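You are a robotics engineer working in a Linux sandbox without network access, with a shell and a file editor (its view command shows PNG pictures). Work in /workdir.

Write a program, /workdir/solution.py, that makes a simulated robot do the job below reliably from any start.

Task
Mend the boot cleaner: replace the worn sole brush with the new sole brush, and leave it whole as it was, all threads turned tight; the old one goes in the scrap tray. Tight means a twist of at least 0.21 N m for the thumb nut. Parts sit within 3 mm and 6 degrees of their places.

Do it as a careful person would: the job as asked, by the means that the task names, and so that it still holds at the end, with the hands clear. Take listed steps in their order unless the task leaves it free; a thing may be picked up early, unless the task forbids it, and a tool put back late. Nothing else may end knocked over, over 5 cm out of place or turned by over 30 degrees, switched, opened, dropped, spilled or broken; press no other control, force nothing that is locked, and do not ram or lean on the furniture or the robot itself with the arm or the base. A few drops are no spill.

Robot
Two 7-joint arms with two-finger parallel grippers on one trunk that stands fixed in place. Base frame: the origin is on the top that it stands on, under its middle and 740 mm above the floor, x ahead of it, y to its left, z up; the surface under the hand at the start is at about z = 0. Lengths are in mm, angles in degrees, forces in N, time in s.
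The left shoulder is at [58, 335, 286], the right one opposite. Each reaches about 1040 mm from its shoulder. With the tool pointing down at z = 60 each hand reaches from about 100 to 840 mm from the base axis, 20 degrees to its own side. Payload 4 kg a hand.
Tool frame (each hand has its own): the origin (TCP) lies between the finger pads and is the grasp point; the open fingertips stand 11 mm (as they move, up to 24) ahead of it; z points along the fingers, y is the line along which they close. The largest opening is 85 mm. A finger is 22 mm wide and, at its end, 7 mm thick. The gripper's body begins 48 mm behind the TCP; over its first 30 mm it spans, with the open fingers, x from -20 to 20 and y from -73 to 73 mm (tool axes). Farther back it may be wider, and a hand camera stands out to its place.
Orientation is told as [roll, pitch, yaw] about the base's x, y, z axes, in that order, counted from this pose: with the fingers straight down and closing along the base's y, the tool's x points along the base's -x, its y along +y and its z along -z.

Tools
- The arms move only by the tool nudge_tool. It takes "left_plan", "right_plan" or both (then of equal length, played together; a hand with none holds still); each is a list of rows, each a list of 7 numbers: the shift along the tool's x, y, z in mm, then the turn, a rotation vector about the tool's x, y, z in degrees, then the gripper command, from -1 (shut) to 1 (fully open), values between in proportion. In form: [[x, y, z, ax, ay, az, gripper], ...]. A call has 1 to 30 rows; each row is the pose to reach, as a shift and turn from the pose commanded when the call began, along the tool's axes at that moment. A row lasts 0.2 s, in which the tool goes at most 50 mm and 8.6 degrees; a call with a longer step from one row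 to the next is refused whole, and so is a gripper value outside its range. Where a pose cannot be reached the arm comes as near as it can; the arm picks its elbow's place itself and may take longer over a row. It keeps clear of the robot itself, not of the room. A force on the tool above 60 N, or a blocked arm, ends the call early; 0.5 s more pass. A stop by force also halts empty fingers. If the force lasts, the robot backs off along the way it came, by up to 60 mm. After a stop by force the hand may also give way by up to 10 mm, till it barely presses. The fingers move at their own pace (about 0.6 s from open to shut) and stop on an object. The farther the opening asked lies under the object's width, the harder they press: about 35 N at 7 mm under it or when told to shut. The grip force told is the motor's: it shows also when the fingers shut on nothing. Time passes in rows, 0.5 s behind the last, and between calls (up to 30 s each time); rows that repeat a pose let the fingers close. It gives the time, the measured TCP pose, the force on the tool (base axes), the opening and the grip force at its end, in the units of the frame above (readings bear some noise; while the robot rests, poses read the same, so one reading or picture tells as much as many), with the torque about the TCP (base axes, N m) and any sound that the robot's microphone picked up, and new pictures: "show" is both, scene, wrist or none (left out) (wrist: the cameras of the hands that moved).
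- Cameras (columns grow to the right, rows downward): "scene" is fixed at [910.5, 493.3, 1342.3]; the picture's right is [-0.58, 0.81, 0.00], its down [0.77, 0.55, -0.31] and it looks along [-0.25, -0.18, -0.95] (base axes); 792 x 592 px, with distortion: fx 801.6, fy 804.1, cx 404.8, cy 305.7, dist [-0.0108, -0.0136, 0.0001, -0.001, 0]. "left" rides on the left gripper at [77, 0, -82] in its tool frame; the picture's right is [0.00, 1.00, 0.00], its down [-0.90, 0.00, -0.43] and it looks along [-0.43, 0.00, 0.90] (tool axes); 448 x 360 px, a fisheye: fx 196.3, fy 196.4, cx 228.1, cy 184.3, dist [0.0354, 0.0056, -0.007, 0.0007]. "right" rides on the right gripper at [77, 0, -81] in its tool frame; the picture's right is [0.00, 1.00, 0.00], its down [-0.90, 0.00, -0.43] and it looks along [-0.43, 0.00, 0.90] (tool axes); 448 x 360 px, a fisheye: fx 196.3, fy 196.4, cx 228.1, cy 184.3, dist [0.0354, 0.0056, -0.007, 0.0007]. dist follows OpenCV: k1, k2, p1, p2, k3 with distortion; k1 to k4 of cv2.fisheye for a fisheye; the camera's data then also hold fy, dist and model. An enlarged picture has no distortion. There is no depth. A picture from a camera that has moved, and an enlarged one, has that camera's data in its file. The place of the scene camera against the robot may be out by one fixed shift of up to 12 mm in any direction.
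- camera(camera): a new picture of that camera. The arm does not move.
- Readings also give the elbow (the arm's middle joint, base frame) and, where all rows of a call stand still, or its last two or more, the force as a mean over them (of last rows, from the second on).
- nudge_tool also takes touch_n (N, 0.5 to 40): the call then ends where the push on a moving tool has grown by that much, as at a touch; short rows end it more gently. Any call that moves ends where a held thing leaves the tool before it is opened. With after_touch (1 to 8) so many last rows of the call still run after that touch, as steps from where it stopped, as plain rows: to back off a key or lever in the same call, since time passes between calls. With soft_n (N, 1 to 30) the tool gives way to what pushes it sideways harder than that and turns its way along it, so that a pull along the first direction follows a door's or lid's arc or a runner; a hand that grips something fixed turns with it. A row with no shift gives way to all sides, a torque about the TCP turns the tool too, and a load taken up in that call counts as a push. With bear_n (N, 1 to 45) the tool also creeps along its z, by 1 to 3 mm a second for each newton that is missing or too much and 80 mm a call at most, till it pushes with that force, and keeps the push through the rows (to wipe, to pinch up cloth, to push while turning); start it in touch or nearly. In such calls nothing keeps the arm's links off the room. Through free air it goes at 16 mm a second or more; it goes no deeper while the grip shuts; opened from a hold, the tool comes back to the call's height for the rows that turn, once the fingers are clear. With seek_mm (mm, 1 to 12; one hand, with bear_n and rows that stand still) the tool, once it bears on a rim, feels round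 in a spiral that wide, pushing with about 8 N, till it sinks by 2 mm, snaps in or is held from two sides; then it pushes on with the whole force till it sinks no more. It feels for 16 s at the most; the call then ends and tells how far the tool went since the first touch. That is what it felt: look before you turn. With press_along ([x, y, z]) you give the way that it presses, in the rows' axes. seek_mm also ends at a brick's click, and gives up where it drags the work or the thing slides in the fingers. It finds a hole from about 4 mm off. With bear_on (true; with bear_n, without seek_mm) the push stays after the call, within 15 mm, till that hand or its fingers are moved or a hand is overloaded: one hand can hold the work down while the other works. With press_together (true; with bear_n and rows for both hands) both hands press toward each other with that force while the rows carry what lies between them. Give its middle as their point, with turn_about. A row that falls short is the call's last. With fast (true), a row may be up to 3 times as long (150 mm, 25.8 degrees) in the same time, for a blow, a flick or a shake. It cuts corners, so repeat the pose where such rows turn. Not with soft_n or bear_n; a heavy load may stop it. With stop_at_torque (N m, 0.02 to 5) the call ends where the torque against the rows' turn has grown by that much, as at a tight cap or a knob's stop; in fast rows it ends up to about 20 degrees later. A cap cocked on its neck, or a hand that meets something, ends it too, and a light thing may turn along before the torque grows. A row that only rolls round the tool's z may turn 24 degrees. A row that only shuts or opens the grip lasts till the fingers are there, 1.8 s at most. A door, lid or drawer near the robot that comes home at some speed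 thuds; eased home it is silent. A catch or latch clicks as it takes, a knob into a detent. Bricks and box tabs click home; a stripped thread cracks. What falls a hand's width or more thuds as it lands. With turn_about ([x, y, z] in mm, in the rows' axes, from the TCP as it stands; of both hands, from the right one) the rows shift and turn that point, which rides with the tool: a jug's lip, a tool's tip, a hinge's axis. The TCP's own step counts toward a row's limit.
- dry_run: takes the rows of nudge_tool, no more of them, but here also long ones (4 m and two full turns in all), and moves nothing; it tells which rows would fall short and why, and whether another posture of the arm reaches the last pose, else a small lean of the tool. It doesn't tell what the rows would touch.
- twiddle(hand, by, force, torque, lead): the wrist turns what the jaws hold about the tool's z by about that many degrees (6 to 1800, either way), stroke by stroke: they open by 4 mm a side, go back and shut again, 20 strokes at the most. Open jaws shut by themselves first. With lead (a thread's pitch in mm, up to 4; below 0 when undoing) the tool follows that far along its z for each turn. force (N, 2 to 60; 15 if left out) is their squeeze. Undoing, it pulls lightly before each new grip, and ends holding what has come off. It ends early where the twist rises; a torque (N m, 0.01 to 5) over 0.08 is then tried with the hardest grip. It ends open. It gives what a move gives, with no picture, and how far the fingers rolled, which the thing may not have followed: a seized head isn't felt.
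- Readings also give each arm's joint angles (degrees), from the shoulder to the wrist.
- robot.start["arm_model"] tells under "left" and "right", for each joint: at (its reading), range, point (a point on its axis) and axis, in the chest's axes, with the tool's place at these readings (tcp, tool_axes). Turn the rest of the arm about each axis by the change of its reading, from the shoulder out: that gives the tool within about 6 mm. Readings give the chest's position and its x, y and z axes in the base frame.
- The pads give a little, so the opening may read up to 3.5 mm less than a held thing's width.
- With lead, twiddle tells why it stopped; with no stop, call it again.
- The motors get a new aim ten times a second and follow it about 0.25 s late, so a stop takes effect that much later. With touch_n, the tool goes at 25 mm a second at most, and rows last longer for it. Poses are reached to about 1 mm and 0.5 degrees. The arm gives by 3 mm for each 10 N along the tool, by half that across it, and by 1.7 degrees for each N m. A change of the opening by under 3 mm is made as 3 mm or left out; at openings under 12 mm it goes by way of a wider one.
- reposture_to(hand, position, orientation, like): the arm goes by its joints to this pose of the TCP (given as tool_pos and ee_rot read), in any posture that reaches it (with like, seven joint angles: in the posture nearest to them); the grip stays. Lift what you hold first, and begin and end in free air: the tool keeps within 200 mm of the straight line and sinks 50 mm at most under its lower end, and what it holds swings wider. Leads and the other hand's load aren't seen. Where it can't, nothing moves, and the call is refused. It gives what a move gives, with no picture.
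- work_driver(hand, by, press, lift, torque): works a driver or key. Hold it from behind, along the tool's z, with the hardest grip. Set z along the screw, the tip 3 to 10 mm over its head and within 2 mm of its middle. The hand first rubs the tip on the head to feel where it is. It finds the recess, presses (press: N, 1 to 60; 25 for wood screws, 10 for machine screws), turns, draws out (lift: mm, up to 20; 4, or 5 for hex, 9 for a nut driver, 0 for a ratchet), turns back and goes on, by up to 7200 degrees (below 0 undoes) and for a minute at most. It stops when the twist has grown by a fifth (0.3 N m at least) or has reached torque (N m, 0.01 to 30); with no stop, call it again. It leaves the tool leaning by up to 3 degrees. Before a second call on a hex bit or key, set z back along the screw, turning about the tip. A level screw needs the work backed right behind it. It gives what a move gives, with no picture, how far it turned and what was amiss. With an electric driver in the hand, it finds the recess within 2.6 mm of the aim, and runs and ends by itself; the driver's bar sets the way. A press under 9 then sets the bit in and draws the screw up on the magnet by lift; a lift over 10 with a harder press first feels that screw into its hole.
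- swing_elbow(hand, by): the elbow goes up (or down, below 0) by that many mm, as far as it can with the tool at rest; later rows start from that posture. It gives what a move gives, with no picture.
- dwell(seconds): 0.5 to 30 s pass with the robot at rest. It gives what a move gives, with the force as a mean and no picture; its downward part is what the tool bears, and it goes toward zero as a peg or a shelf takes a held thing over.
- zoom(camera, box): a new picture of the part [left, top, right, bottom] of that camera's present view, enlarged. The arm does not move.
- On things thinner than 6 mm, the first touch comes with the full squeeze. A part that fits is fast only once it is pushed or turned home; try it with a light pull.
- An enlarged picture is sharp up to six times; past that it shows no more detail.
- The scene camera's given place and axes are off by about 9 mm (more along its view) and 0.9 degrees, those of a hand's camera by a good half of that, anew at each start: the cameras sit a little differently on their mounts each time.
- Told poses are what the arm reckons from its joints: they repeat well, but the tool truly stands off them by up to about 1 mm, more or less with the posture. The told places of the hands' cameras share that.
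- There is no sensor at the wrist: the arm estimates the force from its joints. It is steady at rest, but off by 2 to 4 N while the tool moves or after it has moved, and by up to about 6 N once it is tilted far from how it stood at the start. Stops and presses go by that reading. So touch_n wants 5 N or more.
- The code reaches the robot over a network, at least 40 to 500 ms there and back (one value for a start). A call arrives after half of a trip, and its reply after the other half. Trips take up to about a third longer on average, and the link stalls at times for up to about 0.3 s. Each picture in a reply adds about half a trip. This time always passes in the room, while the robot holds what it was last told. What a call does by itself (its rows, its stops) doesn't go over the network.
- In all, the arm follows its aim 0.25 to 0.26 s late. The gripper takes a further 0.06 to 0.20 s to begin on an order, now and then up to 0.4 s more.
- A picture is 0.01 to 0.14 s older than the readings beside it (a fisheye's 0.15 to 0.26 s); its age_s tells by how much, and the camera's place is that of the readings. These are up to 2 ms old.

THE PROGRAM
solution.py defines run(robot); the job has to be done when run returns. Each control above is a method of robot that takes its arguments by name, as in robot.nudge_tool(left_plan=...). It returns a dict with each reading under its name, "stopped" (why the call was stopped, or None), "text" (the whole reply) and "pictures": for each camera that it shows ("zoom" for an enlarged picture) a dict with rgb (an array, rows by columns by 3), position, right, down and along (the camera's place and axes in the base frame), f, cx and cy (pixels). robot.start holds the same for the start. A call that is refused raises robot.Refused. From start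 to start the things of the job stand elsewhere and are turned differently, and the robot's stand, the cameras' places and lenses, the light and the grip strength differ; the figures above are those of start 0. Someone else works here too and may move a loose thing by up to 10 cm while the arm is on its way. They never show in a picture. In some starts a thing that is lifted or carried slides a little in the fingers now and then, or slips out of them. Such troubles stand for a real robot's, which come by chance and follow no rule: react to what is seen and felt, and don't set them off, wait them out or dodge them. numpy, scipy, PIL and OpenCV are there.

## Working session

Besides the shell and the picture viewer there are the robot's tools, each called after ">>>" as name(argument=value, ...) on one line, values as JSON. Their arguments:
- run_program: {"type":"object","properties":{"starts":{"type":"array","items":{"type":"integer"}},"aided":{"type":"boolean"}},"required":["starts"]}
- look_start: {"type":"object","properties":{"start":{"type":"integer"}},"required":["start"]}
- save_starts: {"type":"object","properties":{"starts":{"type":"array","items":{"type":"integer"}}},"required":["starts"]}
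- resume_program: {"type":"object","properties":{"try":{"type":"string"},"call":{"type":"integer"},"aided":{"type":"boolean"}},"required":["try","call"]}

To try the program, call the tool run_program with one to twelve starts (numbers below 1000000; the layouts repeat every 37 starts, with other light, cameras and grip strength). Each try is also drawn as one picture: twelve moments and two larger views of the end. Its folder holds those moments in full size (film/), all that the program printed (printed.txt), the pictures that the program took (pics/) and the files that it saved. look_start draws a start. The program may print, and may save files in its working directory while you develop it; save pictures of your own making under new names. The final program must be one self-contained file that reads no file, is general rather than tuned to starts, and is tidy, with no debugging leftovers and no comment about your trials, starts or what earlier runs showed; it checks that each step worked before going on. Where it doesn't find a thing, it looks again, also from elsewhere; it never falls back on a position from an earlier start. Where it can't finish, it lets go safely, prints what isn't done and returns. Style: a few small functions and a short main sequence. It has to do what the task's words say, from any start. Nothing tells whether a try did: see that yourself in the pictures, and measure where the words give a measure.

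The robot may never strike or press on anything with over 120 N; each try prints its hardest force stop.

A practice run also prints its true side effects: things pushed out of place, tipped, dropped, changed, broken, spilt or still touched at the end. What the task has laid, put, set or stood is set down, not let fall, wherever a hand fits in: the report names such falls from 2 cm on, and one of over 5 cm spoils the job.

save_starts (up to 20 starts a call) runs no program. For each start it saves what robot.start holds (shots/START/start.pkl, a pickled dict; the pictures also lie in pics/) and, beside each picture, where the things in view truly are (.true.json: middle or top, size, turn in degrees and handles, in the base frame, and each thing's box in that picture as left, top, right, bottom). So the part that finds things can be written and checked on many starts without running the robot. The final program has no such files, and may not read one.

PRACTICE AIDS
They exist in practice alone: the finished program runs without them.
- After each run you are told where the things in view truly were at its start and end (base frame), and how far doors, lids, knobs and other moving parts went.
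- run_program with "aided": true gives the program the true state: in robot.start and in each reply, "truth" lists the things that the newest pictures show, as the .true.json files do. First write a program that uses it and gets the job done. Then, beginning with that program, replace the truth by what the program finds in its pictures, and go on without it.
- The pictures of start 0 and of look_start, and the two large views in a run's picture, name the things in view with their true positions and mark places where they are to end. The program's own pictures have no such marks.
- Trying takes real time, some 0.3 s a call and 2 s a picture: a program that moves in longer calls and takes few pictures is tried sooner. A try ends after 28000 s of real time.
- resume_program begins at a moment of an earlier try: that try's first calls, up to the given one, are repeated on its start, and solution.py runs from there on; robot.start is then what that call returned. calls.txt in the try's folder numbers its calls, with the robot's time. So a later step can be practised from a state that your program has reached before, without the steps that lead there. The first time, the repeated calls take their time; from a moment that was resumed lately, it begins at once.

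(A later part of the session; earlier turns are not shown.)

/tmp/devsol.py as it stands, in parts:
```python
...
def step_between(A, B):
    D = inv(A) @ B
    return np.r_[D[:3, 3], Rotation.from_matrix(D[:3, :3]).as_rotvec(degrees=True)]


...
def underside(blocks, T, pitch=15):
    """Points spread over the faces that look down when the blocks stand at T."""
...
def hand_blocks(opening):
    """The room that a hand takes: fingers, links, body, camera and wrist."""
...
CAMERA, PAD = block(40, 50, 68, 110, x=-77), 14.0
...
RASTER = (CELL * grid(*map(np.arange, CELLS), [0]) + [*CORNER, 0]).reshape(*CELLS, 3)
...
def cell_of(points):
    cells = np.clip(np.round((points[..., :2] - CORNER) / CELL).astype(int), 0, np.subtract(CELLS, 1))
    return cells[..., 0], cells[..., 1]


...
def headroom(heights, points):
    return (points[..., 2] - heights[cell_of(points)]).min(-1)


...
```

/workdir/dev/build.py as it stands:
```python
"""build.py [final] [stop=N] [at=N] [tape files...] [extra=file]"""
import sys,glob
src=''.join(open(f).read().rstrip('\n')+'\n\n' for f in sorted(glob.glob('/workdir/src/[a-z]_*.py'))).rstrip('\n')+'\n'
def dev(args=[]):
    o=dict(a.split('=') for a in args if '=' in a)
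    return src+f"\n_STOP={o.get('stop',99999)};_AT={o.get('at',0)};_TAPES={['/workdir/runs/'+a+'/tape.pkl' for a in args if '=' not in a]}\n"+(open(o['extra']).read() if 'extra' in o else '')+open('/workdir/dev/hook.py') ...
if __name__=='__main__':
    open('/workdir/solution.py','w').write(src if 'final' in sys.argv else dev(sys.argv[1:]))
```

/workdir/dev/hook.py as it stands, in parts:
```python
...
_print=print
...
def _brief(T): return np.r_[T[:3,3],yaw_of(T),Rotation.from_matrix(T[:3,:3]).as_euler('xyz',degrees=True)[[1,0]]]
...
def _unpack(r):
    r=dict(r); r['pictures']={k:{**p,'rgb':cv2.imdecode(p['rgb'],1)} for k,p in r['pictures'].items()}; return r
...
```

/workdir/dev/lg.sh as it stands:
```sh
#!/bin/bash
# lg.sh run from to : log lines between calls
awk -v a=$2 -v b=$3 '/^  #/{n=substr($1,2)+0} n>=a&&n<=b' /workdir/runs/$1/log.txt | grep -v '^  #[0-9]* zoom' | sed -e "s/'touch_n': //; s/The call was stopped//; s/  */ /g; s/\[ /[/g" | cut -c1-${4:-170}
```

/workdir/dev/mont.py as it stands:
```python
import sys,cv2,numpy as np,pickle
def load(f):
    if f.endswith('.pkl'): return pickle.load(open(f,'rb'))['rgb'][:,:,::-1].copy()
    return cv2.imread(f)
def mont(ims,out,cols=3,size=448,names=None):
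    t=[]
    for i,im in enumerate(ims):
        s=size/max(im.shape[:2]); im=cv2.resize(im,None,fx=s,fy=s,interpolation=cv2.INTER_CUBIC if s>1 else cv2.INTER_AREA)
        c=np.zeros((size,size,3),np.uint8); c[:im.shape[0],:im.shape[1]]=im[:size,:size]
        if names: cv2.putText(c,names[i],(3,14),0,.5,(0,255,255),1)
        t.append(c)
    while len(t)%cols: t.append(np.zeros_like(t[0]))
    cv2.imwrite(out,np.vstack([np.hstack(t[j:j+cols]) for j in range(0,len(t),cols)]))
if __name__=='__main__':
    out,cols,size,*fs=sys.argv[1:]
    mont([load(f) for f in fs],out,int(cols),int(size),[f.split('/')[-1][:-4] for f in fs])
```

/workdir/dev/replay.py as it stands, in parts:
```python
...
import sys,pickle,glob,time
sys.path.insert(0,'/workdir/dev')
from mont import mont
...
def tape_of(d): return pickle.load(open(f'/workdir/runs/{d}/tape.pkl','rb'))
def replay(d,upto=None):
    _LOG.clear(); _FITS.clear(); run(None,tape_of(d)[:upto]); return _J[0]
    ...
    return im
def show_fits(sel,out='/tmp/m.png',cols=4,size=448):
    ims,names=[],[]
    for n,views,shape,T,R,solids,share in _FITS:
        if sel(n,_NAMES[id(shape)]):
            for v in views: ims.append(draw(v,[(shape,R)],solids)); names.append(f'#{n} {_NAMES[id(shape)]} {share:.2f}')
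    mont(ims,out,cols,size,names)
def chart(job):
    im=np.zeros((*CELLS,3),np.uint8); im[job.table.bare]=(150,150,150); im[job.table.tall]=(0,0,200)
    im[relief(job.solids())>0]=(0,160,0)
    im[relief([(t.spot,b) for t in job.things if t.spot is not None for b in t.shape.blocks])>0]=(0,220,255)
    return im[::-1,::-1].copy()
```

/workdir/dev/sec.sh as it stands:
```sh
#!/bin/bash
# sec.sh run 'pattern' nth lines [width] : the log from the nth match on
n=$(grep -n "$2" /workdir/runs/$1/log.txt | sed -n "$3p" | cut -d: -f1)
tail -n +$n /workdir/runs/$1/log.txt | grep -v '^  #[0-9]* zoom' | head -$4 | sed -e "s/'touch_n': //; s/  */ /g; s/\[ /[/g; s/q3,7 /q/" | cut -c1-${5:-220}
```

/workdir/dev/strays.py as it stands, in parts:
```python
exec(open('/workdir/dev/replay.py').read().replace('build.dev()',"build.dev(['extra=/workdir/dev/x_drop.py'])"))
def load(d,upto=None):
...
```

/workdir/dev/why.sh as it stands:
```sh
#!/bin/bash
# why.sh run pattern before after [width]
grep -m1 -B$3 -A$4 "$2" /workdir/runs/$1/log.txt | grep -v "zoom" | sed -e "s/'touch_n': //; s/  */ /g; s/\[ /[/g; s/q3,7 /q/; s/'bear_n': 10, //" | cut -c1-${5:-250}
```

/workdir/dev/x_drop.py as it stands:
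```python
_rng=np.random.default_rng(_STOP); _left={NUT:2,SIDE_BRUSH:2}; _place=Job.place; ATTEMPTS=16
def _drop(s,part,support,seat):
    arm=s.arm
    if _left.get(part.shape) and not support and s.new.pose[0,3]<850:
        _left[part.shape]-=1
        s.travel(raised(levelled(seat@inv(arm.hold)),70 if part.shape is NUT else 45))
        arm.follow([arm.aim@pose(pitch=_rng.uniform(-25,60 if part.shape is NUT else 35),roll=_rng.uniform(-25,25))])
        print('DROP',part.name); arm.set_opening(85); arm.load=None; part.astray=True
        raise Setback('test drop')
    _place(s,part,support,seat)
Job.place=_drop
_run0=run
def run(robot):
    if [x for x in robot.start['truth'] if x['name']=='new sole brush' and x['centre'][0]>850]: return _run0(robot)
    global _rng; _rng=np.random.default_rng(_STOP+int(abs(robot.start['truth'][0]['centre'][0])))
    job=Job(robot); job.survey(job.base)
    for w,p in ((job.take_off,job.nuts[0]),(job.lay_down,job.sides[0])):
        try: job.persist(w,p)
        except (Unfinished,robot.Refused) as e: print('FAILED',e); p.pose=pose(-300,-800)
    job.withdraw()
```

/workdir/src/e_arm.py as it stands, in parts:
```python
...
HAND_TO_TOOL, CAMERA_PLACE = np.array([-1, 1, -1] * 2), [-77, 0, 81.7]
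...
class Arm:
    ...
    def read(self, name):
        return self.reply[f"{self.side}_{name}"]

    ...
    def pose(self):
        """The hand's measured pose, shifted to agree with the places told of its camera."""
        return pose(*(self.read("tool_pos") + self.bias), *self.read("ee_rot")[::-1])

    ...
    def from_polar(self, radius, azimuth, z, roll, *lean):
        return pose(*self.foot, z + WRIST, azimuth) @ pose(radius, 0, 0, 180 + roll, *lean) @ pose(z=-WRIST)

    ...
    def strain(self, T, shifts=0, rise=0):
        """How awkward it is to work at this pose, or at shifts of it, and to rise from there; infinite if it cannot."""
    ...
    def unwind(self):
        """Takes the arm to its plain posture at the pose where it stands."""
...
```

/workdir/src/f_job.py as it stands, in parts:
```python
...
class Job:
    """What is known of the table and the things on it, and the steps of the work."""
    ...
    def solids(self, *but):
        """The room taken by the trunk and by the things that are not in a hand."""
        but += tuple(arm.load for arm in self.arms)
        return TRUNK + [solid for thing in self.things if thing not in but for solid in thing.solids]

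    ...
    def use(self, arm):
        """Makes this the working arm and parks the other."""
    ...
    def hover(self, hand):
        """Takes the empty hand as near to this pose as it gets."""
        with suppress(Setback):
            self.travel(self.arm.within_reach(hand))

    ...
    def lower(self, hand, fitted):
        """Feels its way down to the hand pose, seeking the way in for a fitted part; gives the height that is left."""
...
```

>>> run_program(starts=[16,9,4,7,2], aided=true)

```text
start 16: the program ran to its end; ended at 492 s after 156 calls; force stops 0; side effects: none; picture: runs/026_start16/film.png
truly, at the start (base frame, mm): boot cleaner base middle [546.0, 73.0, 62.0], turned -163.0 degrees; keeper frame middle [546.0, 73.0, 42.0], turned -163.0 degrees; new sole brush middle [279.0, 309.0, 20.0], turned 131.0 degrees; side brush middle [630.0, 99.0, 71.0], turned -163.0 degrees; side brush middle [461.0, 48.0, 71.0], turned 17.0 degrees; thumb nut middle [641.0, 102.0, 117.0], turned -163.0 degrees; thumb nut middle [450.0, 44.0, 117.0], turned -163.0 degrees; worn sole brush middle [546.0, 73.0, 34.0], turned -163.0 degrees; scrap top [600.0, 283.0, 4.0], turned -3.0 degrees; scrap tray middle [600.0, 283.0, 15.0], turned -3.0 degrees; leaflet middle [581.0, -262.0, 133.0], turned 179.0 degrees
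truly, at the end (base frame, mm): boot cleaner base middle [546.0, 73.0, 62.0], turned -163.0 degrees; keeper frame middle [546.0, 73.0, 42.0], turned -163.0 degrees; new sole brush middle [279.0, 309.0, 20.0], turned 131.0 degrees; side brush middle [618.0, -126.0, 25.0], turned 177.0 degrees; side brush middle [461.0, 48.0, 71.0], turned 17.0 degrees; thumb nut middle [444.0, -98.0, 15.0], turned 113.0 degrees; thumb nut middle [450.0, 44.0, 117.0], turned -163.0 degrees; worn sole brush middle [546.0, 73.0, 34.0], turned -163.0 degrees; scrap top [600.0, 283.0, 4.0], turned -3.0 degrees
>> DROP thumb nut
>> test drop; trying again
>> the left arm did not get where it was sent; trying again
>> FAILED there is no room to put the thumb nut down
>> DROP side brush
>> test drop; trying again
>> FAILED there is no room to put the side brush down
calls 156 time 492.2 cpu 20

start 9: the program ran to its end; ended at 813 s after 301 calls; force stops 0; side effects: none; picture: runs/026_start9/film.png
truly, at the start (base frame, mm): boot cleaner base middle [210.0, 40.0, 62.0], turned 22.0 degrees; keeper frame middle [210.0, 40.0, 42.0], turned 22.0 degrees; new sole brush middle [326.0, 284.0, 20.0], turned -134.0 degrees; side brush middle [128.0, 7.0, 71.0], turned 22.0 degrees; side brush middle [292.0, 73.0, 71.0], turned -158.0 degrees; thumb nut middle [118.0, 2.0, 117.0], turned 22.0 degrees; thumb nut middle [303.0, 77.0, 117.0], turned 22.0 degrees; worn sole brush middle [210.0, 40.0, 34.0], turned 22.0 degrees; scrap top [375.0, -280.0, 4.0], turned 90.0 degrees; scrap tray middle [375.0, -280.0, 15.0], turned 90.0 degrees
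truly, at the end (base frame, mm): boot cleaner base middle [210.0, 40.0, 62.0], turned 22.0 degrees; keeper frame middle [210.0, 40.0, 42.0], turned 22.0 degrees; new sole brush middle [326.0, 284.0, 20.0], turned -134.0 degrees; side brush middle [128.0, 7.0, 71.0], turned 22.0 degrees; side brush middle [185.0, 185.0, 38.0], turned -165.0 degrees; thumb nut middle [118.0, 2.0, 117.0], turned 22.0 degrees; thumb nut middle [215.0, 320.0, 8.0], turned 139.0 degrees; worn sole brush middle [210.0, 40.0, 34.0], turned 22.0 degrees; scrap top [375.0, -280.0, 4.0], turned 90.0 degrees; leaflet middle [-180.0, 92.0, 133.0], turned 89.0 degrees
>> DROP thumb nut
>> test drop; trying again
>> DROP thumb nut
>> test drop; trying again
>> DROP side brush
>> test drop; trying again
>> DROP side brush
>> test drop; trying again
calls 301 time 813.1 cpu 26

start 4: the program ran to its end; ended at 1032 s after 420 calls; force stops 0; side effects: none; picture: runs/026_start4/film.png
truly, at the start (base frame, mm): boot cleaner base middle [209.0, 5.0, 62.0], turned 59.0 degrees; keeper frame middle [209.0, 5.0, 42.0], turned 59.0 degrees; new sole brush middle [242.0, 315.0, 20.0], turned 64.0 degrees; side brush middle [164.0, -71.0, 71.0], turned 59.0 degrees; side brush middle [254.0, 81.0, 71.0], turned -121.0 degrees; thumb nut middle [158.0, -81.0, 117.0], turned 59.0 degrees; thumb nut middle [260.0, 91.0, 117.0], turned 59.0 degrees; worn sole brush middle [209.0, 5.0, 34.0], turned 59.0 degrees; scrap top [275.0, -280.0, 4.0], turned 90.0 degrees; scrap tray middle [275.0, -280.0, 15.0], turned 90.0 degrees
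truly, at the end (base frame, mm): 
>> DROP thumb nut
>> test drop; trying again
>> FAILED the thumb nut is not to be found
>> DROP side brush
>> test drop; trying again
>> DROP side brush
>> test drop; trying again
>> the right arm did not get where it was sent; trying again
>> the right arm did not get where it was sent; trying again
>> the right arm did not get where it was sent; trying again
>> the right arm did not get where it was sent; trying again
>> the right arm did not get where it was sent; trying again
>> the right arm did not get where it was sent; trying again
>> the right arm did not get where it was sent; trying again
>> the side brush had to be brought within reach; trying again
calls 420 time 1032.2 cpu 37

start 7: the program ran to its end; ended at 492 s after 196 calls; force stops 0; side effects: none; picture: runs/026_start7/film.png
truly, at the start (base frame, mm): boot cleaner base middle [487.0, 78.0, 62.0], turned -175.0 degrees; keeper frame middle [487.0, 78.0, 42.0], turned -175.0 degrees; new sole brush middle [182.0, 249.0, 20.0], turned -101.0 degrees; side brush middle [575.0, 86.0, 71.0], turned -175.0 degrees; side brush middle [399.0, 71.0, 71.0], turned 5.0 degrees; thumb nut middle [587.0, 87.0, 117.0], turned -175.0 degrees; thumb nut middle [388.0, 70.0, 117.0], turned -175.0 degrees; worn sole brush middle [487.0, 78.0, 34.0], turned -175.0 degrees; scrap top [780.0, 275.0, 4.0], turned 180.0 degrees; leaflet middle [491.0, -186.0, 133.0], turned -174.0 degrees
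truly, at the end (base frame, mm): boot cleaner base middle [487.0, 78.0, 62.0], turned -175.0 degrees; keeper frame middle [487.0, 78.0, 42.0], turned -175.0 degrees; new sole brush middle [182.0, 249.0, 20.0], turned -101.0 degrees; side brush middle [224.0, 62.0, 25.0], turned 115.0 degrees; side brush middle [399.0, 71.0, 71.0], turned 5.0 degrees; thumb nut middle [286.0, -9.0, 8.0], turned 123.0 degrees; thumb nut middle [388.0, 70.0, 117.0], turned -175.0 degrees; worn sole brush middle [487.0, 78.0, 34.0], turned -175.0 degrees; scrap top [780.0, 275.0, 4.0], turned 180.0 degrees; leaflet middle [491.0, -186.0, 133.0], turned -174.0 degrees; scrap tray middle [780.0, 275.0, 15.0], turned 180.0 degrees
>> the left arm did not get where it was sent; trying again
>> DROP thumb nut
>> test drop; trying again
>> the left arm did not get where it was sent; trying again
>> DROP side brush
>> test drop; trying again
>> FAILED there is no room to put the side brush down
calls 196 time 492.3 cpu 22

start 2: the program ran to its end; ended at 434 s after 150 calls; force stops 0; side effects: bs side0 on the floor; picture: runs/026_start2/film.png
truly, at the start (base frame, mm): boot cleaner base middle [544.0, 64.0, 62.0], turned -150.0 degrees; keeper frame middle [544.0, 64.0, 42.0], turned -150.0 degrees; new sole brush middle [278.0, 220.0, 20.0], turned 176.0 degrees; side brush middle [620.0, 108.0, 71.0], turned -150.0 degrees; side brush middle [467.0, 20.0, 71.0], turned 30.0 degrees; thumb nut middle [631.0, 114.0, 117.0], turned -150.0 degrees; thumb nut middle [457.0, 14.0, 117.0], turned -150.0 degrees; worn sole brush middle [544.0, 64.0, 34.0], turned -150.0 degrees; scrap top [780.0, 275.0, 4.0], turned 180.0 degrees; leaflet middle [350.0, -246.0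, 133.0], turned 166.0 degrees
truly, at the end (base frame, mm): boot cleaner base middle [544.0, 64.0, 62.0], turned -150.0 degrees; keeper frame middle [544.0, 64.0, 42.0], turned -150.0 degrees; new sole brush middle [278.0, 220.0, 20.0], turned 176.0 degrees; side brush middle [727.0, 334.0, -713.0], turned -32.0 degrees; side brush middle [467.0, 20.0, 71.0], turned 30.0 degrees; thumb nut middle [371.0, 120.0, 8.0], turned -137.0 degrees; thumb nut middle [457.0, 14.0, 117.0], turned -150.0 degrees; worn sole brush middle [544.0, 64.0, 34.0], turned -150.0 degrees; scrap top [780.0, 275.0, 4.0], turned 180.0 degrees; leaflet middle [350.0, -246.0, 133.0], turned 166.0 degrees
>> the left arm did not get where it was sent; trying again
>> DROP thumb nut
>> test drop; trying again
>> DROP side brush
>> test drop; trying again
>> FAILED the side brush is not to be found
calls 150 time 434.1 cpu 21
```

```bash
cd /workdir; for s in 16 7 2 4; do echo == $s; grep -B1 'did not get' runs/026_start$s/log.txt | grep '#' | sed -e "s/  */ /g; s/\[ /[/g" | cut -c1-300 | head -3; done; for s in 2 4; do python3 dev/events.py runs/026_start$s | cut -c1-120| head -6; done
```

```text
== 16
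 #99 l 21 t329.2 p[446. -97.7 336.2] r[2.4 25.3 23.1] F[-0.8 0.6 -1.6] Tz-0.07 o29.1/41.0 q3,7 -39,104 ['left hand out of reach, approached as far as the arm can: row 9 (row 9: joint 6 at its end (1 is at the shoulder); short by 16.0 mm and 8.0 degrees)']
== 7
 #66 l 7 t213.7 p[284.3 -9.9 97.2] r[-3.3 35.4 135.1] F[0.5 -0.1 0.7] Tz-0.01 o30.0/40.9 q3,7 46,-43 ['left hand out of reach, approached as far as the arm can: row 6 (row 6: joint 4 at its end (1 is at the shoulder); short by 0.0 mm and 7.0 degrees)']
 #166 l 4 t432.0 p[270.5 93.9 112.9] r[8.6 20.8 134.5] F[-0.1 0.7 -0.4] Tz0.01 o50.1/41.0 q3,7 -37,-9 ['left hand out of reach, approached as far as the arm can: row 4 (row 4: joint 4 at its end (1 is at the shoulder); short by 1.0 mm and 8.0 degrees)']
== 2
 #62 l 6 t221.5 p[371.2 120.7 97.8] r[9. 35.2 133.8] F[-1.1 0.9 0.5] Tz-0.02 o30.0/44.5 q3,7 -46,32 ['left hand out of reach, approached as far as the arm can: row 5 (row 5: joint 4 at its end (1 is at the shoulder); short by 0.0 mm and 4.0 degrees)']
== 4
 #217 r 8 {'touch_n': 6.0} t567.7 p[119.9 267.3 329.1] r[6.6 14.6 -71. ] F[0.3 0. 2.6] Tz0.03 o74.5/0.1 q3,7 -19,17 ['right hand out of reach, approached as far as the arm can: row 2 (row 2: the arm would meet the other arm; short by 38.0 mm and 0.0 degrees)']
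 #234 r 8 {'touch_n': 6.0} t605.0 p[120.8 266.7 324.6] r[6.9 14.6 -70.7] F[0.3 0.1 2. ] Tz-0.08 o74.5/0.1 q3,7 -3,23 ['right hand out of reach, approached as far as the arm can: row 2 (row 2: the arm would meet the other arm; short by 35.0 mm and 0.0 degrees)']
 #250 r 8 {'touch_n': 6.0} t640.7 p[121.3 267.4 330.4] r[6.1 14.9 -72.3] F[-0.1 0.6 0.6] Tz-0.06 o74.5/0.1 q3,7 -8,20 ['right hand out of reach, approached as far as the arm can: row 2 (row 2: the arm would meet the other arm; short by 41.0 mm and 0.0 degrees)']
/026_start2 62 slide thumb nut [  1.  -0. -20.   0.] [ -0.   0. -20.  36.] z 82 
/026_start2 63 slide thumb nut [ -0.   0. -20.  36.] [  1.   1. -20.   0.] z 101 
/026_start2 65 slide thumb nut [  0.   1. -20.   0.] [  1.  -0. -20.  30.] z 80 
/026_start2 66 LOST thumb nut [401. -97.  80.  30.] [ 405. -104.    8.    0.] t 231.3 
/026_start2 121 slide side brush [ 10.   0. -29.   0.] [  9.   0. -30.  30.] z 90 
/026_start2 122 LOST side brush [460. 211.  90.  30.] [506. 434.  23.  66.] t 367.5 
/026_start4 60 slide thumb nut [ -1.  -1. -19.   0.] [ -1.  -0. -20.  42.] z 84 
```

```bash
cd /workdir; dev/why.sh 026_start7 'did not get' 8 5 200; echo; dev/why.sh 026_start2 'did not get' 5 3 200
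```

```text
 #60 l 1 {6.0} t200.8 p[585.8 86.7 144.2] r[-0.4 0. 155.3] F[1.7 0.9 1.3] Tz0.19 o53.7/0.1 q-7,-4 
 #61 l 1 t201.9 p[585.9 87. 144.3] r[-0.4 0. 155.3] F[1.8 1.5 1.4] Tz0.13 o30.0/41.1 q-7,-4 
 #62 l 5 {7} t203.5 p[585.7 86.7 151.8] r[-0.4 0. 155.3] F[1.4 0.5 -0.4] Tz-0.06 o30.0/40.6 q-7,-4 
 #63 l 1 {12} t204.4 p[585.7 86.4 162.6] r[-0.4 0.1 155.3] F[0.2 1.4 0.1] Tz-0.17 o30.0/41.1 q-7,-4 
place thumb nut
 #64 l 21 t209.2 p[300. -9.9 237.4] r[-0.2 -0.1 136.2] F[1.2 0.1 0.4] Tz-0.06 o30.0/40.9 q-17,-17 
 #65 l 9 t211.6 p[284.3 -9. 96.8] r[-0.1 -0.2 135.3] F[0.3 -0.4 0.3] Tz-0.12 o30.0/40.9 q-14,-23 
 #66 l 7 t213.7 p[284.3 -9.9 97.2] r[-3.3 35.4 135.1] F[0.5 -0.1 0.7] Tz-0.01 o30.0/40.9 q46,-43 ['left hand out of reach, approached as far as the arm can: row 6 (row 6: joint 4 at its end (1 is at t
>> the left arm did not get where it was sent; trying again
take_off thumb nut
place thumb nut
 #67 l 11 t216.9 p[284.1 -9.1 97.3] r[0.1 -0.1 135.2] F[0.5 -1.3 -0.3] Tz-0.04 o30.0/41.0 q-12,-20 
 #68 l 4 t218.3 p[284.4 -9.3 97.2] r[22.9 -8.3 135.2] F[0.3 -0.2 -0.6] Tz0.07 o30.0/41.0 q-27,5 
>> DROP thumb nut

 #59 l 1 {12} t213.7 p[630. 113.3 162.5] r[0.2 0.1 149.4] F[-1.8 0.3 -1.8] Tz0.34 o30.0/43.5 q-6,7 
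place thumb nut
 #60 l 21 t218.7 p[370.1 120.7 97.1] r[0.2 -0.2 135. ] F[-1.1 -1. 0.6] Tz0.12 o30.0/43.5 q-11,3 
 #61 l 1 t219.6 p[370.4 120.6 97.5] r[0.2 -0.1 135.1] F[-1. -1.1 0.7] Tz0.13 o30.0/44.0 q-11,3 
 #62 l 6 t221.5 p[371.2 120.7 97.8] r[9. 35.2 133.8] F[-1.1 0.9 0.5] Tz-0.02 o30.0/44.5 q-46,32 ['left hand out of reach, approached as far as the arm can: row 5 (row 5: joint 4 at its end (1 is at th
>> the left arm did not get where it was sent; trying again
take_off thumb nut
place thumb nut
 #63 l 21 t226.5 p[394.7 -89.4 121.4] r[0.2 0.1 164.7] F[-0.9 -0.8 1. ] Tz0.15 o30.0/43.9 q-11,-43 
```

```bash
cd /workdir; dev/why.sh 026_start16 'did not get' 12 12 150 | cut -c1-130; cat > /tmp/c.py <<'E'
import sys
sys.path.insert(0,'/workdir/dev'); import build
_d=build.dev; build.dev=lambda a=[]:_d(['stop=2001','extra=dev/x_drop.py'])
exec(open('/workdir/dev/replay.py').read())
print=_print
fs=Job.free_spot; ims=[]
def f(s,part,teams):
    try: return fs(s,part,teams)
    except Unfinished:
        print('no room',part.name,_brief(part.pose),teams[0][0][0].side,[_brief(g) for a,g in teams[0]])
        heights=s.table.heights(s.solids(part)); im=chart(s)[::-1,::-1].copy()
        places=RASTER[s.table.firm&s.table.bare]; hand=hand_blocks(part.shape.width+24)+[CAMERA]
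        for arm in s.arms:
          anyreach=anyboth=np.zeros(len(places),bool)
          for yaw in range(0,360,15):
            ok=np.ones(len(places),bool); cl=ok.copy()
            for _,g in teams[0]:
                ok&=np.isfinite(arm.strain(pose(yaw=yaw)@g,places[:,:2])); cl&=headroom(heights,places[:,None]+underside(hand,pose(yaw=yaw)@g,25))>-1
            anyreach=anyreach|ok; anyboth=anyboth|(ok&cl)
          m=im.copy(); m[cell_of(places[anyreach])]//=2; m[cell_of(places[anyboth])]=(255,0,0); ims.append(m[::-1,::-1][40:-30,70:-70].copy()); print(arm.side,anyreach.sum(),anyboth.sum())
        raise
Job.free_spot=f
for d in ('026_start16','026_start7'): replay(d)
mont(ims,'/tmp/m.png',6,300,['']*len(ims))
E
python3 /tmp/c.py 2>&1 | grep -v '^>>' | cut -c1-220
```

```text
 rest [528.6 -111.8 14.7] tilt 90 yaw -34 xz -1.0 overlap 0.85 | true [([528.0, -111.0, 15.0], 90, -124.0)]
turn_up thumb nut
fetch thumb nut
 #91 r 5 t295.1 p[497.1 -81.7 339.2] r[0. -0.1 -44.6] F[-1.1 -1. 0.5] Tz0.18 o85.2/0.1 q-19,99 
 #92 r 21 t300.1 p[415.4 -329. 508.7] r[-0.1 6.5 179.9] F[-1.9 0. -0.8] Tz-0.04 o85.2/0.1 q8,1 
 #93 r 5 t301.9 p[390.7 -329. 659.1] r[0.2 39.8 -179.9] F[0. -0.7 -0.2] Tz0.07 o85.2/0.0 q5,-4 
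 #94 l 6 t303.9 p[419.4 330.7 480.5] r[-0.1 0.1 -179.7] F[0.9 0.2 -1.7] Tz0.02 o48.3/0.0 q7,1 
 #95 l 21 t309.1 p[527.5 -109.8 284.8] r[3.4 25.6 145.2] F[0.8 0.9 0.5] Tz0.05 o54.3/0.1 q-8,-12 
 #96 l 6 {6.0} t320.1 p[527.9 -110.2 31.3] r[3.4 25.6 145.2] F[-0.2 0.9 -1.2] Tz0.03 o54.3/0.0 q-2,-16 
 #97 l 1 t321.5 p[527.8 -110.2 31.7] r[3.4 25.6 145.2] F[-0.2 0.8 -0.9] Tz0.02 o29.1/40.9 q-2,-16 
 #98 l 21 t326.7 p[463.9 -174.6 334.7] r[3.6 25.8 80.3] F[-0.2 0.1 -0.9] Tz-0.03 o29.1/40.5 q-32,51 
 #99 l 21 t329.2 p[446. -97.7 336.2] r[2.4 25.3 23.1] F[-0.8 0.6 -1.6] Tz-0.07 o29.1/41.0 q-39,104 ['left hand out of reach, appro
>> the left arm did not get where it was sent; trying again
recover thumb nut
 #100 l 21 {6.0} t334.2 p[445.8 -97.8 305. ] r[2.4 25.3 23.2] F[-0.1 1.3 -1.4] Tz0.13 o29.1/40.4 q-39,104 
 #101 l 21 {6.0} t339.3 p[445.9 -97.6 273.2] r[2.4 25.4 23.2] F[0.6 1. -1.2] Tz0.13 o29.1/40.6 q-39,105 
 #102 l 21 {6.0} t344.3 p[445.5 -98.1 242.1] r[2.4 25.4 23.2] F[-0.1 2.2 -1.6] Tz0.06 o29.1/40.5 q-39,106 
 #103 l 21 {6.0} t349.3 p[445.7 -98. 210.5] r[2.4 25.3 23.2] F[0. 2.7 -0.4] Tz0.24 o29.1/40.9 q-39,106 
 #104 l 21 {6.0} t354.3 p[445.1 -97.4 179.4] r[2.4 25.3 23.2] F[1.2 0.8 0.4] Tz0.06 o29.1/41.1 q-38,107 
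 #105 l 21 {6.0} t359.3 p[445.3 -97.7 148.3] r[2.4 25.3 23.2] F[0.5 2.2 -2.4] Tz0.13 o29.1/40.6 q-38,108 
 #106 l 21 {6.0} t364.3 p[444.9 -97.9 116.3] r[2.4 25.3 23.2] F[-0.1 1.6 -1.1] Tz0.15 o29.1/40.2 q-38,108 
 #107 l 21 {6.0} t369.3 p[444.7 -98.1 84.5] r[2.4 25.4 23.2] F[0.1 1.8 -0.5] Tz0.06 o29.1/40.4 q-37,109 
 #108 l 21 {6.0} t374.3 p[444.5 -98.2 53.8] r[2.4 25.3 23.2] F[0.5 0.7 -0.8] Tz0.04 o29.1/41.4 q-37,110 
 #109 l 21 {6.0} t378.7 p[444.8 -98. 32.2] r[2.4 25.3 23.2] F[-0.2 2.3 -0.7] Tz0.1 o29.1/40.1 q-36,110 ['STOP18 touch']
 #110 l 1 t379.9 p[444.8 -98. 32.1] r[2.4 25.3 23.2] F[-0.2 2.5 -0.9] Tz0.1 o48.3/0.1 q-36,110 
/tmp/devsol.py:1053: UserWarning: Gimbal lock detected. Setting third angle to zero since it is not possible to uniquely determine all angles.
  spot = self.free_spot(part, [[(arm, grip) for grip in grips]])
DROP thumb nut
test drop; trying again
the left arm did not get where it was sent; trying again
no room thumb nut [ 452.9  -95.8   14.7 -137.3   90.   161.5] right [array([-2.4, -0.5, 28.4, -0.2, -9.8,  2.2]), array([ 9.9,  0. , 26.7, -0. , 45. , -0. ]), array([ -9.9,   0. ,  26.7,  -0. , -45. ,   0. ])]
left 2714 3
right 2463 53
FAILED there is no room to put the thumb nut down
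DROP side brush
test drop; trying again
no room side brush [631.2 -89.1  25.  177.6  -0.  -90. ] left [array([ -3.8,  -4.8,  37.6,  -2.9, -15.6,  21.1]), array([ 9.9,  0. , 34.9,  0. , 45. ,  0. ]), array([ -9.9,  -0. ,  34.9,   0. , -45. ,  -0. ])]
left 2778 15
right 2486 0
FAILED there is no room to put the side brush down
the left arm did not get where it was sent; trying again
the left arm did not get where it was sent; trying again
the left arm did not get where it was sent; trying again
the left arm did not get where it was sent; trying again
the left arm did not get where it was sent; trying again
the left arm did not get where it was sent; trying again
the left arm did not get where it was sent; trying again
```

View /tmp/m.png

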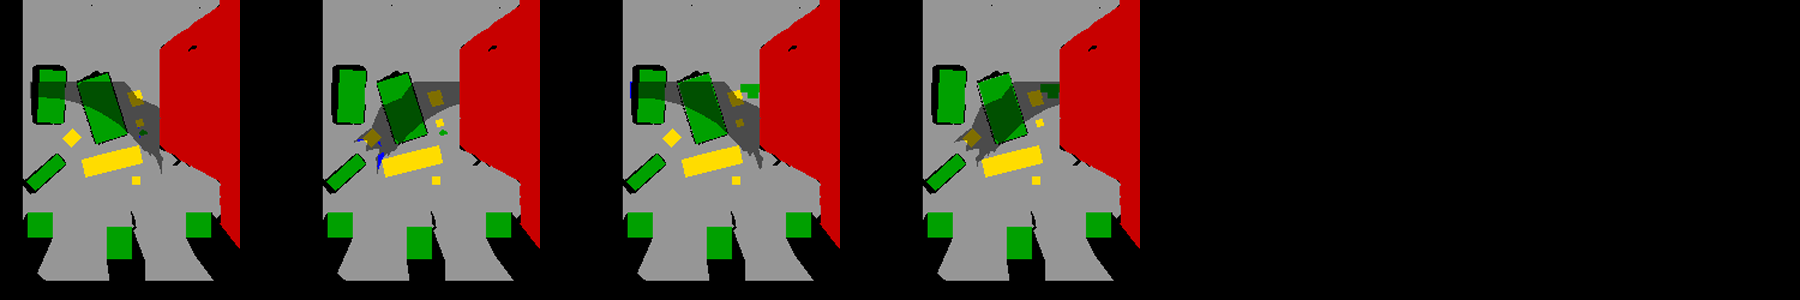

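```bash
cd /workdir; cat > dev/x_dry.py <<'E'
def run(robot):
    job=Job(robot); arm=job.arms[0]; job.table.tall[:]=False; job.use(arm); job.hover(arm.from_polar(480,0,420,0)); arm.unwind()
    R=robot.robot; shown=False
    for L in (45,38):
      for r in range(280,701,60):
        line=''
        for roll in range(-150,151,30):
            up=arm.from_polar(r,-20,45,roll); res=''
            for s in (1,-1):
                Ts=[arm.from_polar((480+r)/2,-10,230,roll/2),up,up@pose(pitch=s*L),up,up@pose(pitch=-s*L)]
                plan=[[*map(float,step_between(arm.aim,T)*HAND_TO_TOOL),1.0] for T in Ts]
                t=R.dry_run(left_plan=plan)['text']
                bad='short' in t and 'no row' not in t.lower()
                if bad and not shown: _print(t[:400]); shown=True
                res+='x' if bad else 'o'
            m=all(np.isfinite(arm.strain(up@pose(pitch=s*L))) for s in (1,-1))
            line+=f' {res}{"M" if m else "-"}'
        _print(L,r,line)
E
python3 dev/build.py extra=dev/x_dry.py
```

```text
(no output)
```

>>> run_program(starts=[0], aided=true)

```text
start 0: the program ran to its end; ended at 110 s after 358 calls; force stops 0; side effects: none; picture: runs/027_start0/film.png
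truly, at the start (base frame, mm): boot cleaner base middle [478.0, 276.0, 62.0], turned 166.0 degrees; keeper frame middle [478.0, 276.0, 42.0], turned 166.0 degrees; new sole brush middle [220.0, 238.0, 20.0], turned 136.0 degrees; side brush middle [564.0, 254.0, 71.0], turned 166.0 degrees; side brush middle [393.0, 297.0, 71.0], turned -14.0 degrees; thumb nut middle [575.0, 251.0, 117.0], turned 166.0 degrees; thumb nut middle [381.0, 300.0, 117.0], turned 166.0 degrees; worn sole brush middle [478.0, 276.0, 34.0], turned 166.0 degrees; scrap top [780.0, 275.0, 4.0], turned 180.0 degrees; leaflet middle [459.0, -228.0, 133.0], turned 165.0 degrees
truly, at the end (base frame, mm): boot cleaner base middle [478.0, 276.0, 62.0], turned 166.0 degrees; keeper frame middle [478.0, 276.0, 42.0], turned 166.0 degrees; new sole brush middle [220.0, 238.0, 20.0], turned 136.0 degrees; side brush middle [564.0, 254.0, 71.0], turned 166.0 degrees; side brush middle [393.0, 297.0, 71.0], turned -14.0 degrees; thumb nut middle [575.0, 251.0, 117.0], turned 166.0 degrees; thumb nut middle [381.0, 300.0, 117.0], turned 166.0 degrees; worn sole brush middle [478.0, 276.0, 34.0], turned 166.0 degrees; scrap top [780.0, 275.0, 4.0], turned 180.0 degrees
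left hand would fall short: row 5 (row 5: joint 4 at its end (1 is at the shoulder); short by 0.0 mm and 49.0 degrees; no clear posture reaches the last pose from here; it does with the tool turned by [11.0, 24.0, 15.0] degrees about the base axes)
45 280  xx- oo- oo- oo- xx- xx- xx- oo- oo- oo- xx-
45 340  xx- oo- oo- oo- xx- xx- xx- oo- oo- oo- xx-
45 400  oo- oo- oo- oo- oo- xx- oo- oo- oo- oo- oo-
45 460  oo- oo- oo- oo- oo- oo- oo- oo- oo- oo- oo-
45 520  oo- oo- oo- oo- oo- xx- oo- oo- oo- oo- oo-
45 580  xx- ooM ooM ooM xx- xx- xx- ooM ooM ooM xx-
45 640  xx- xx- ooM xx- xx- xx- xx- xx- ooM xx- xx-
45 700  xx- xx- oo- xx- xx- xx- xx- xx- oo- xx- xx-
38 280  xx- oo- oo- oo- xx- xx- xx- oo- oo- oo- xx-
38 340  xx- oo- oo- oo- xx- xx- xx- oo- oo- oo- xx-
38 400  oo- oo- oo- oo- oo- xx- oo- oo- oo- oo- oo-
38 460  oo- oo- oo- oo- oo- oo- oo- oo- oo- oo- oo-
38 520  oo- oo- ooM ooM oo- oo- oo- ooM ooM oo- oo-
38 580  xx- ooM ooM ooM xx- xx- xx- ooM ooM ooM xx-
38 640  xx- xx- ooM xx- xx- xx- xx- xx- ooM xx- xx-
38 700  xx- xx- ooM xx- xx- xx- xx- xx- ooM xx- xx-
calls 6 time 18.4 cpu 1
```

```bash
cd /workdir; dev/sec.sh 026_start4 'DROP' 1 40 110 | grep -v "^ #[0-9]* [lr] [0-9] " | head -30; dev/lg.sh 026_start4 59 60 120; cat > /tmp/c.py <<'E'
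exec(open('/workdir/dev/replay.py').read())
t=tape_of('026_start4'); ims=[];nm=[]
for n in range(60,115):
    if t[n][0]=='camera' and len(ims)<6: ims.append(list(_unpack(t[n][2])['pictures'].values())[0]['rgb'][:,:,::-1].copy()); nm.append(str(n))
mont(ims,'/tmp/m.png',3,448,nm)
E
python3 /tmp/c.py
```

```text
>> DROP thumb nut
>> test drop; trying again
recover thumb nut
track_down thumb nut
 #64 r 16 t206.0 p[288.1 227.9 340. ] r[-0.2 0. -112.3] F[0.2 0.6 2.8] Tz-0.05 o48.3/0.0 q-11,-3 
 #65 camera {'camera': 'right'}
 #66 r 21 t211.4 p[306.7 259.5 140.6] r[-0.3 0.1 140.8] F[-0.4 -0.6 1.3] Tz-0.1 o48.3/0.0 q10,-102 
 #68 r 21 t216.6 p[288.5 322.7 140.1] r[0. -0.1 -109.4] F[-2.1 1.1 2.5] Tz-0.19 o48.3/0.0 q-10,-3 
 #70 r 21 t221.8 p[235.5 283.6 140.1] r[0.1 0. 0.7] F[1.7 -0.2 1.1] Tz-0.13 o48.3/0.0 q-30,94 
 rest [275.2 285.1 8. ] tilt 0 yaw 13 xz 0.0 overlap 0.37 | true [([288.0, 224.0, 84.0], 42, 73.0)]
 #72 r 12 t225.6 p[287.3 227.7 340.2] r[-0.1 -0.2 -2.2] F[-0.3 -0.1 -0.6] Tz-0.07 o48.3/0.0 q-30,102 
 #73 camera {'camera': 'right'}
 #74 r 21 t231.0 p[288.4 228.3 340.1] r[-0.1 -0.2 -141.6] F[2.3 0.8 1.3] Tz0.0 o48.3/0.0 q-7,-31 
 #75 r 15 t234.7 p[288.7 228.1 340.1] r[-0.1 0.1 137.9] F[1.8 -0.8 1. ] Tz-0.12 o48.3/0.0 q6,-108 
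 #76 camera {'camera': 'right'}
 #78 r 21 t241.0 p[415.2 -330.9 510.3] r[0.1 6.6 180. ] F[1.2 -0.2 1.3] Tz-0.16 o48.3/0.0 q8,1 
 #81 l 15 t248.4 p[428.7 21.5 420.2] r[0.1 0.2 -139.9] F[0.2 -0.6 -1. ] Tz-0.1 o85.0/0.0 q10,-77 
 #82 camera {'camera': 'left'}
 #83 l 13 t252.2 p[186.5 -28.7 380.4] r[0. 0. -130.2] F[-0.8 -1. -1.1] Tz-0.02 o85.0/0.1 q2,-120 
 #85 l 11 t255.4 p[173.6 33.9 220.6] r[0. 0. -130.2] F[-0.2 -0.8 -0.7] Tz0.03 o85.0/0.0 q0,-118 
 #87 l 21 t260.8 p[166.8 -19.1 220.3] r[0.2 0.1 114.8] F[0.2 0.8 -0.8] Tz-0.03 o85.0/0.1 q-14,-12 
 #90 l 21 t267.0 p[282.6 1.8 220.5] r[-0.1 0. -0.3] F[-0.4 -0.9 -1.2] Tz-0.11 o85.0/0.1 q-32,112 
 fit#92 BASE [210.8 6. -1.6 58.7 -0.2 -0.2] share 0.96
 fit#92 BASE [209.9 4.7 -1. 58.8 -0.9 1.1] share 0.99
 fit#92 BASE [208.5 4. -2.7 58.7 0. -1.4] share 0.99
 fit#92 BASE [207.8 6.2 -3.9 58.8 0.3 0.1] share 0.97
 calib [-1.65, 0.42, -2.49, -0.3, 0.14, -0.1] [209. 5.2 0. 58.9 0. 0. ] 0.30
 #93 l 19 t273.0 p[8.3 -90. 476.7] r[0. 0. -21.7] F[0.2 -1. -1.8] Tz-0.06 o85.0/0.0 q-42,93 
 #95 l 21 t278.4 p[44. -145.4 350.4] r[0. -0.1 88. ] F[-0.4 -1.4 -1. ] Tz0.08 o85.0/0.1 q-20,-6 
 #98 l 21 t285.7 p[83.3 -93.6 140.5] r[-0.1 -0.2 -162.1] F[0.2 -0.4 -0.6] Tz-0.16 o85.0/0.2 q11,-98 
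 #59 r 16 t195.6 p[290.3 209.8 97.4] r[0.1 -0.2 -105.2] F[-1.3 0. -0.2] Tz-0.18 o30.1/45.2 q3,7 -7,4 
 #60 r 6 t197.4 p[289.5 209.5 98.3] r[-14.2 40.2 -105. ] F[-2.1 -0.8 0.4] Tz-0.3 o30.1/44.1 q3,7 -42,31 
>> DROP thumb nut
```

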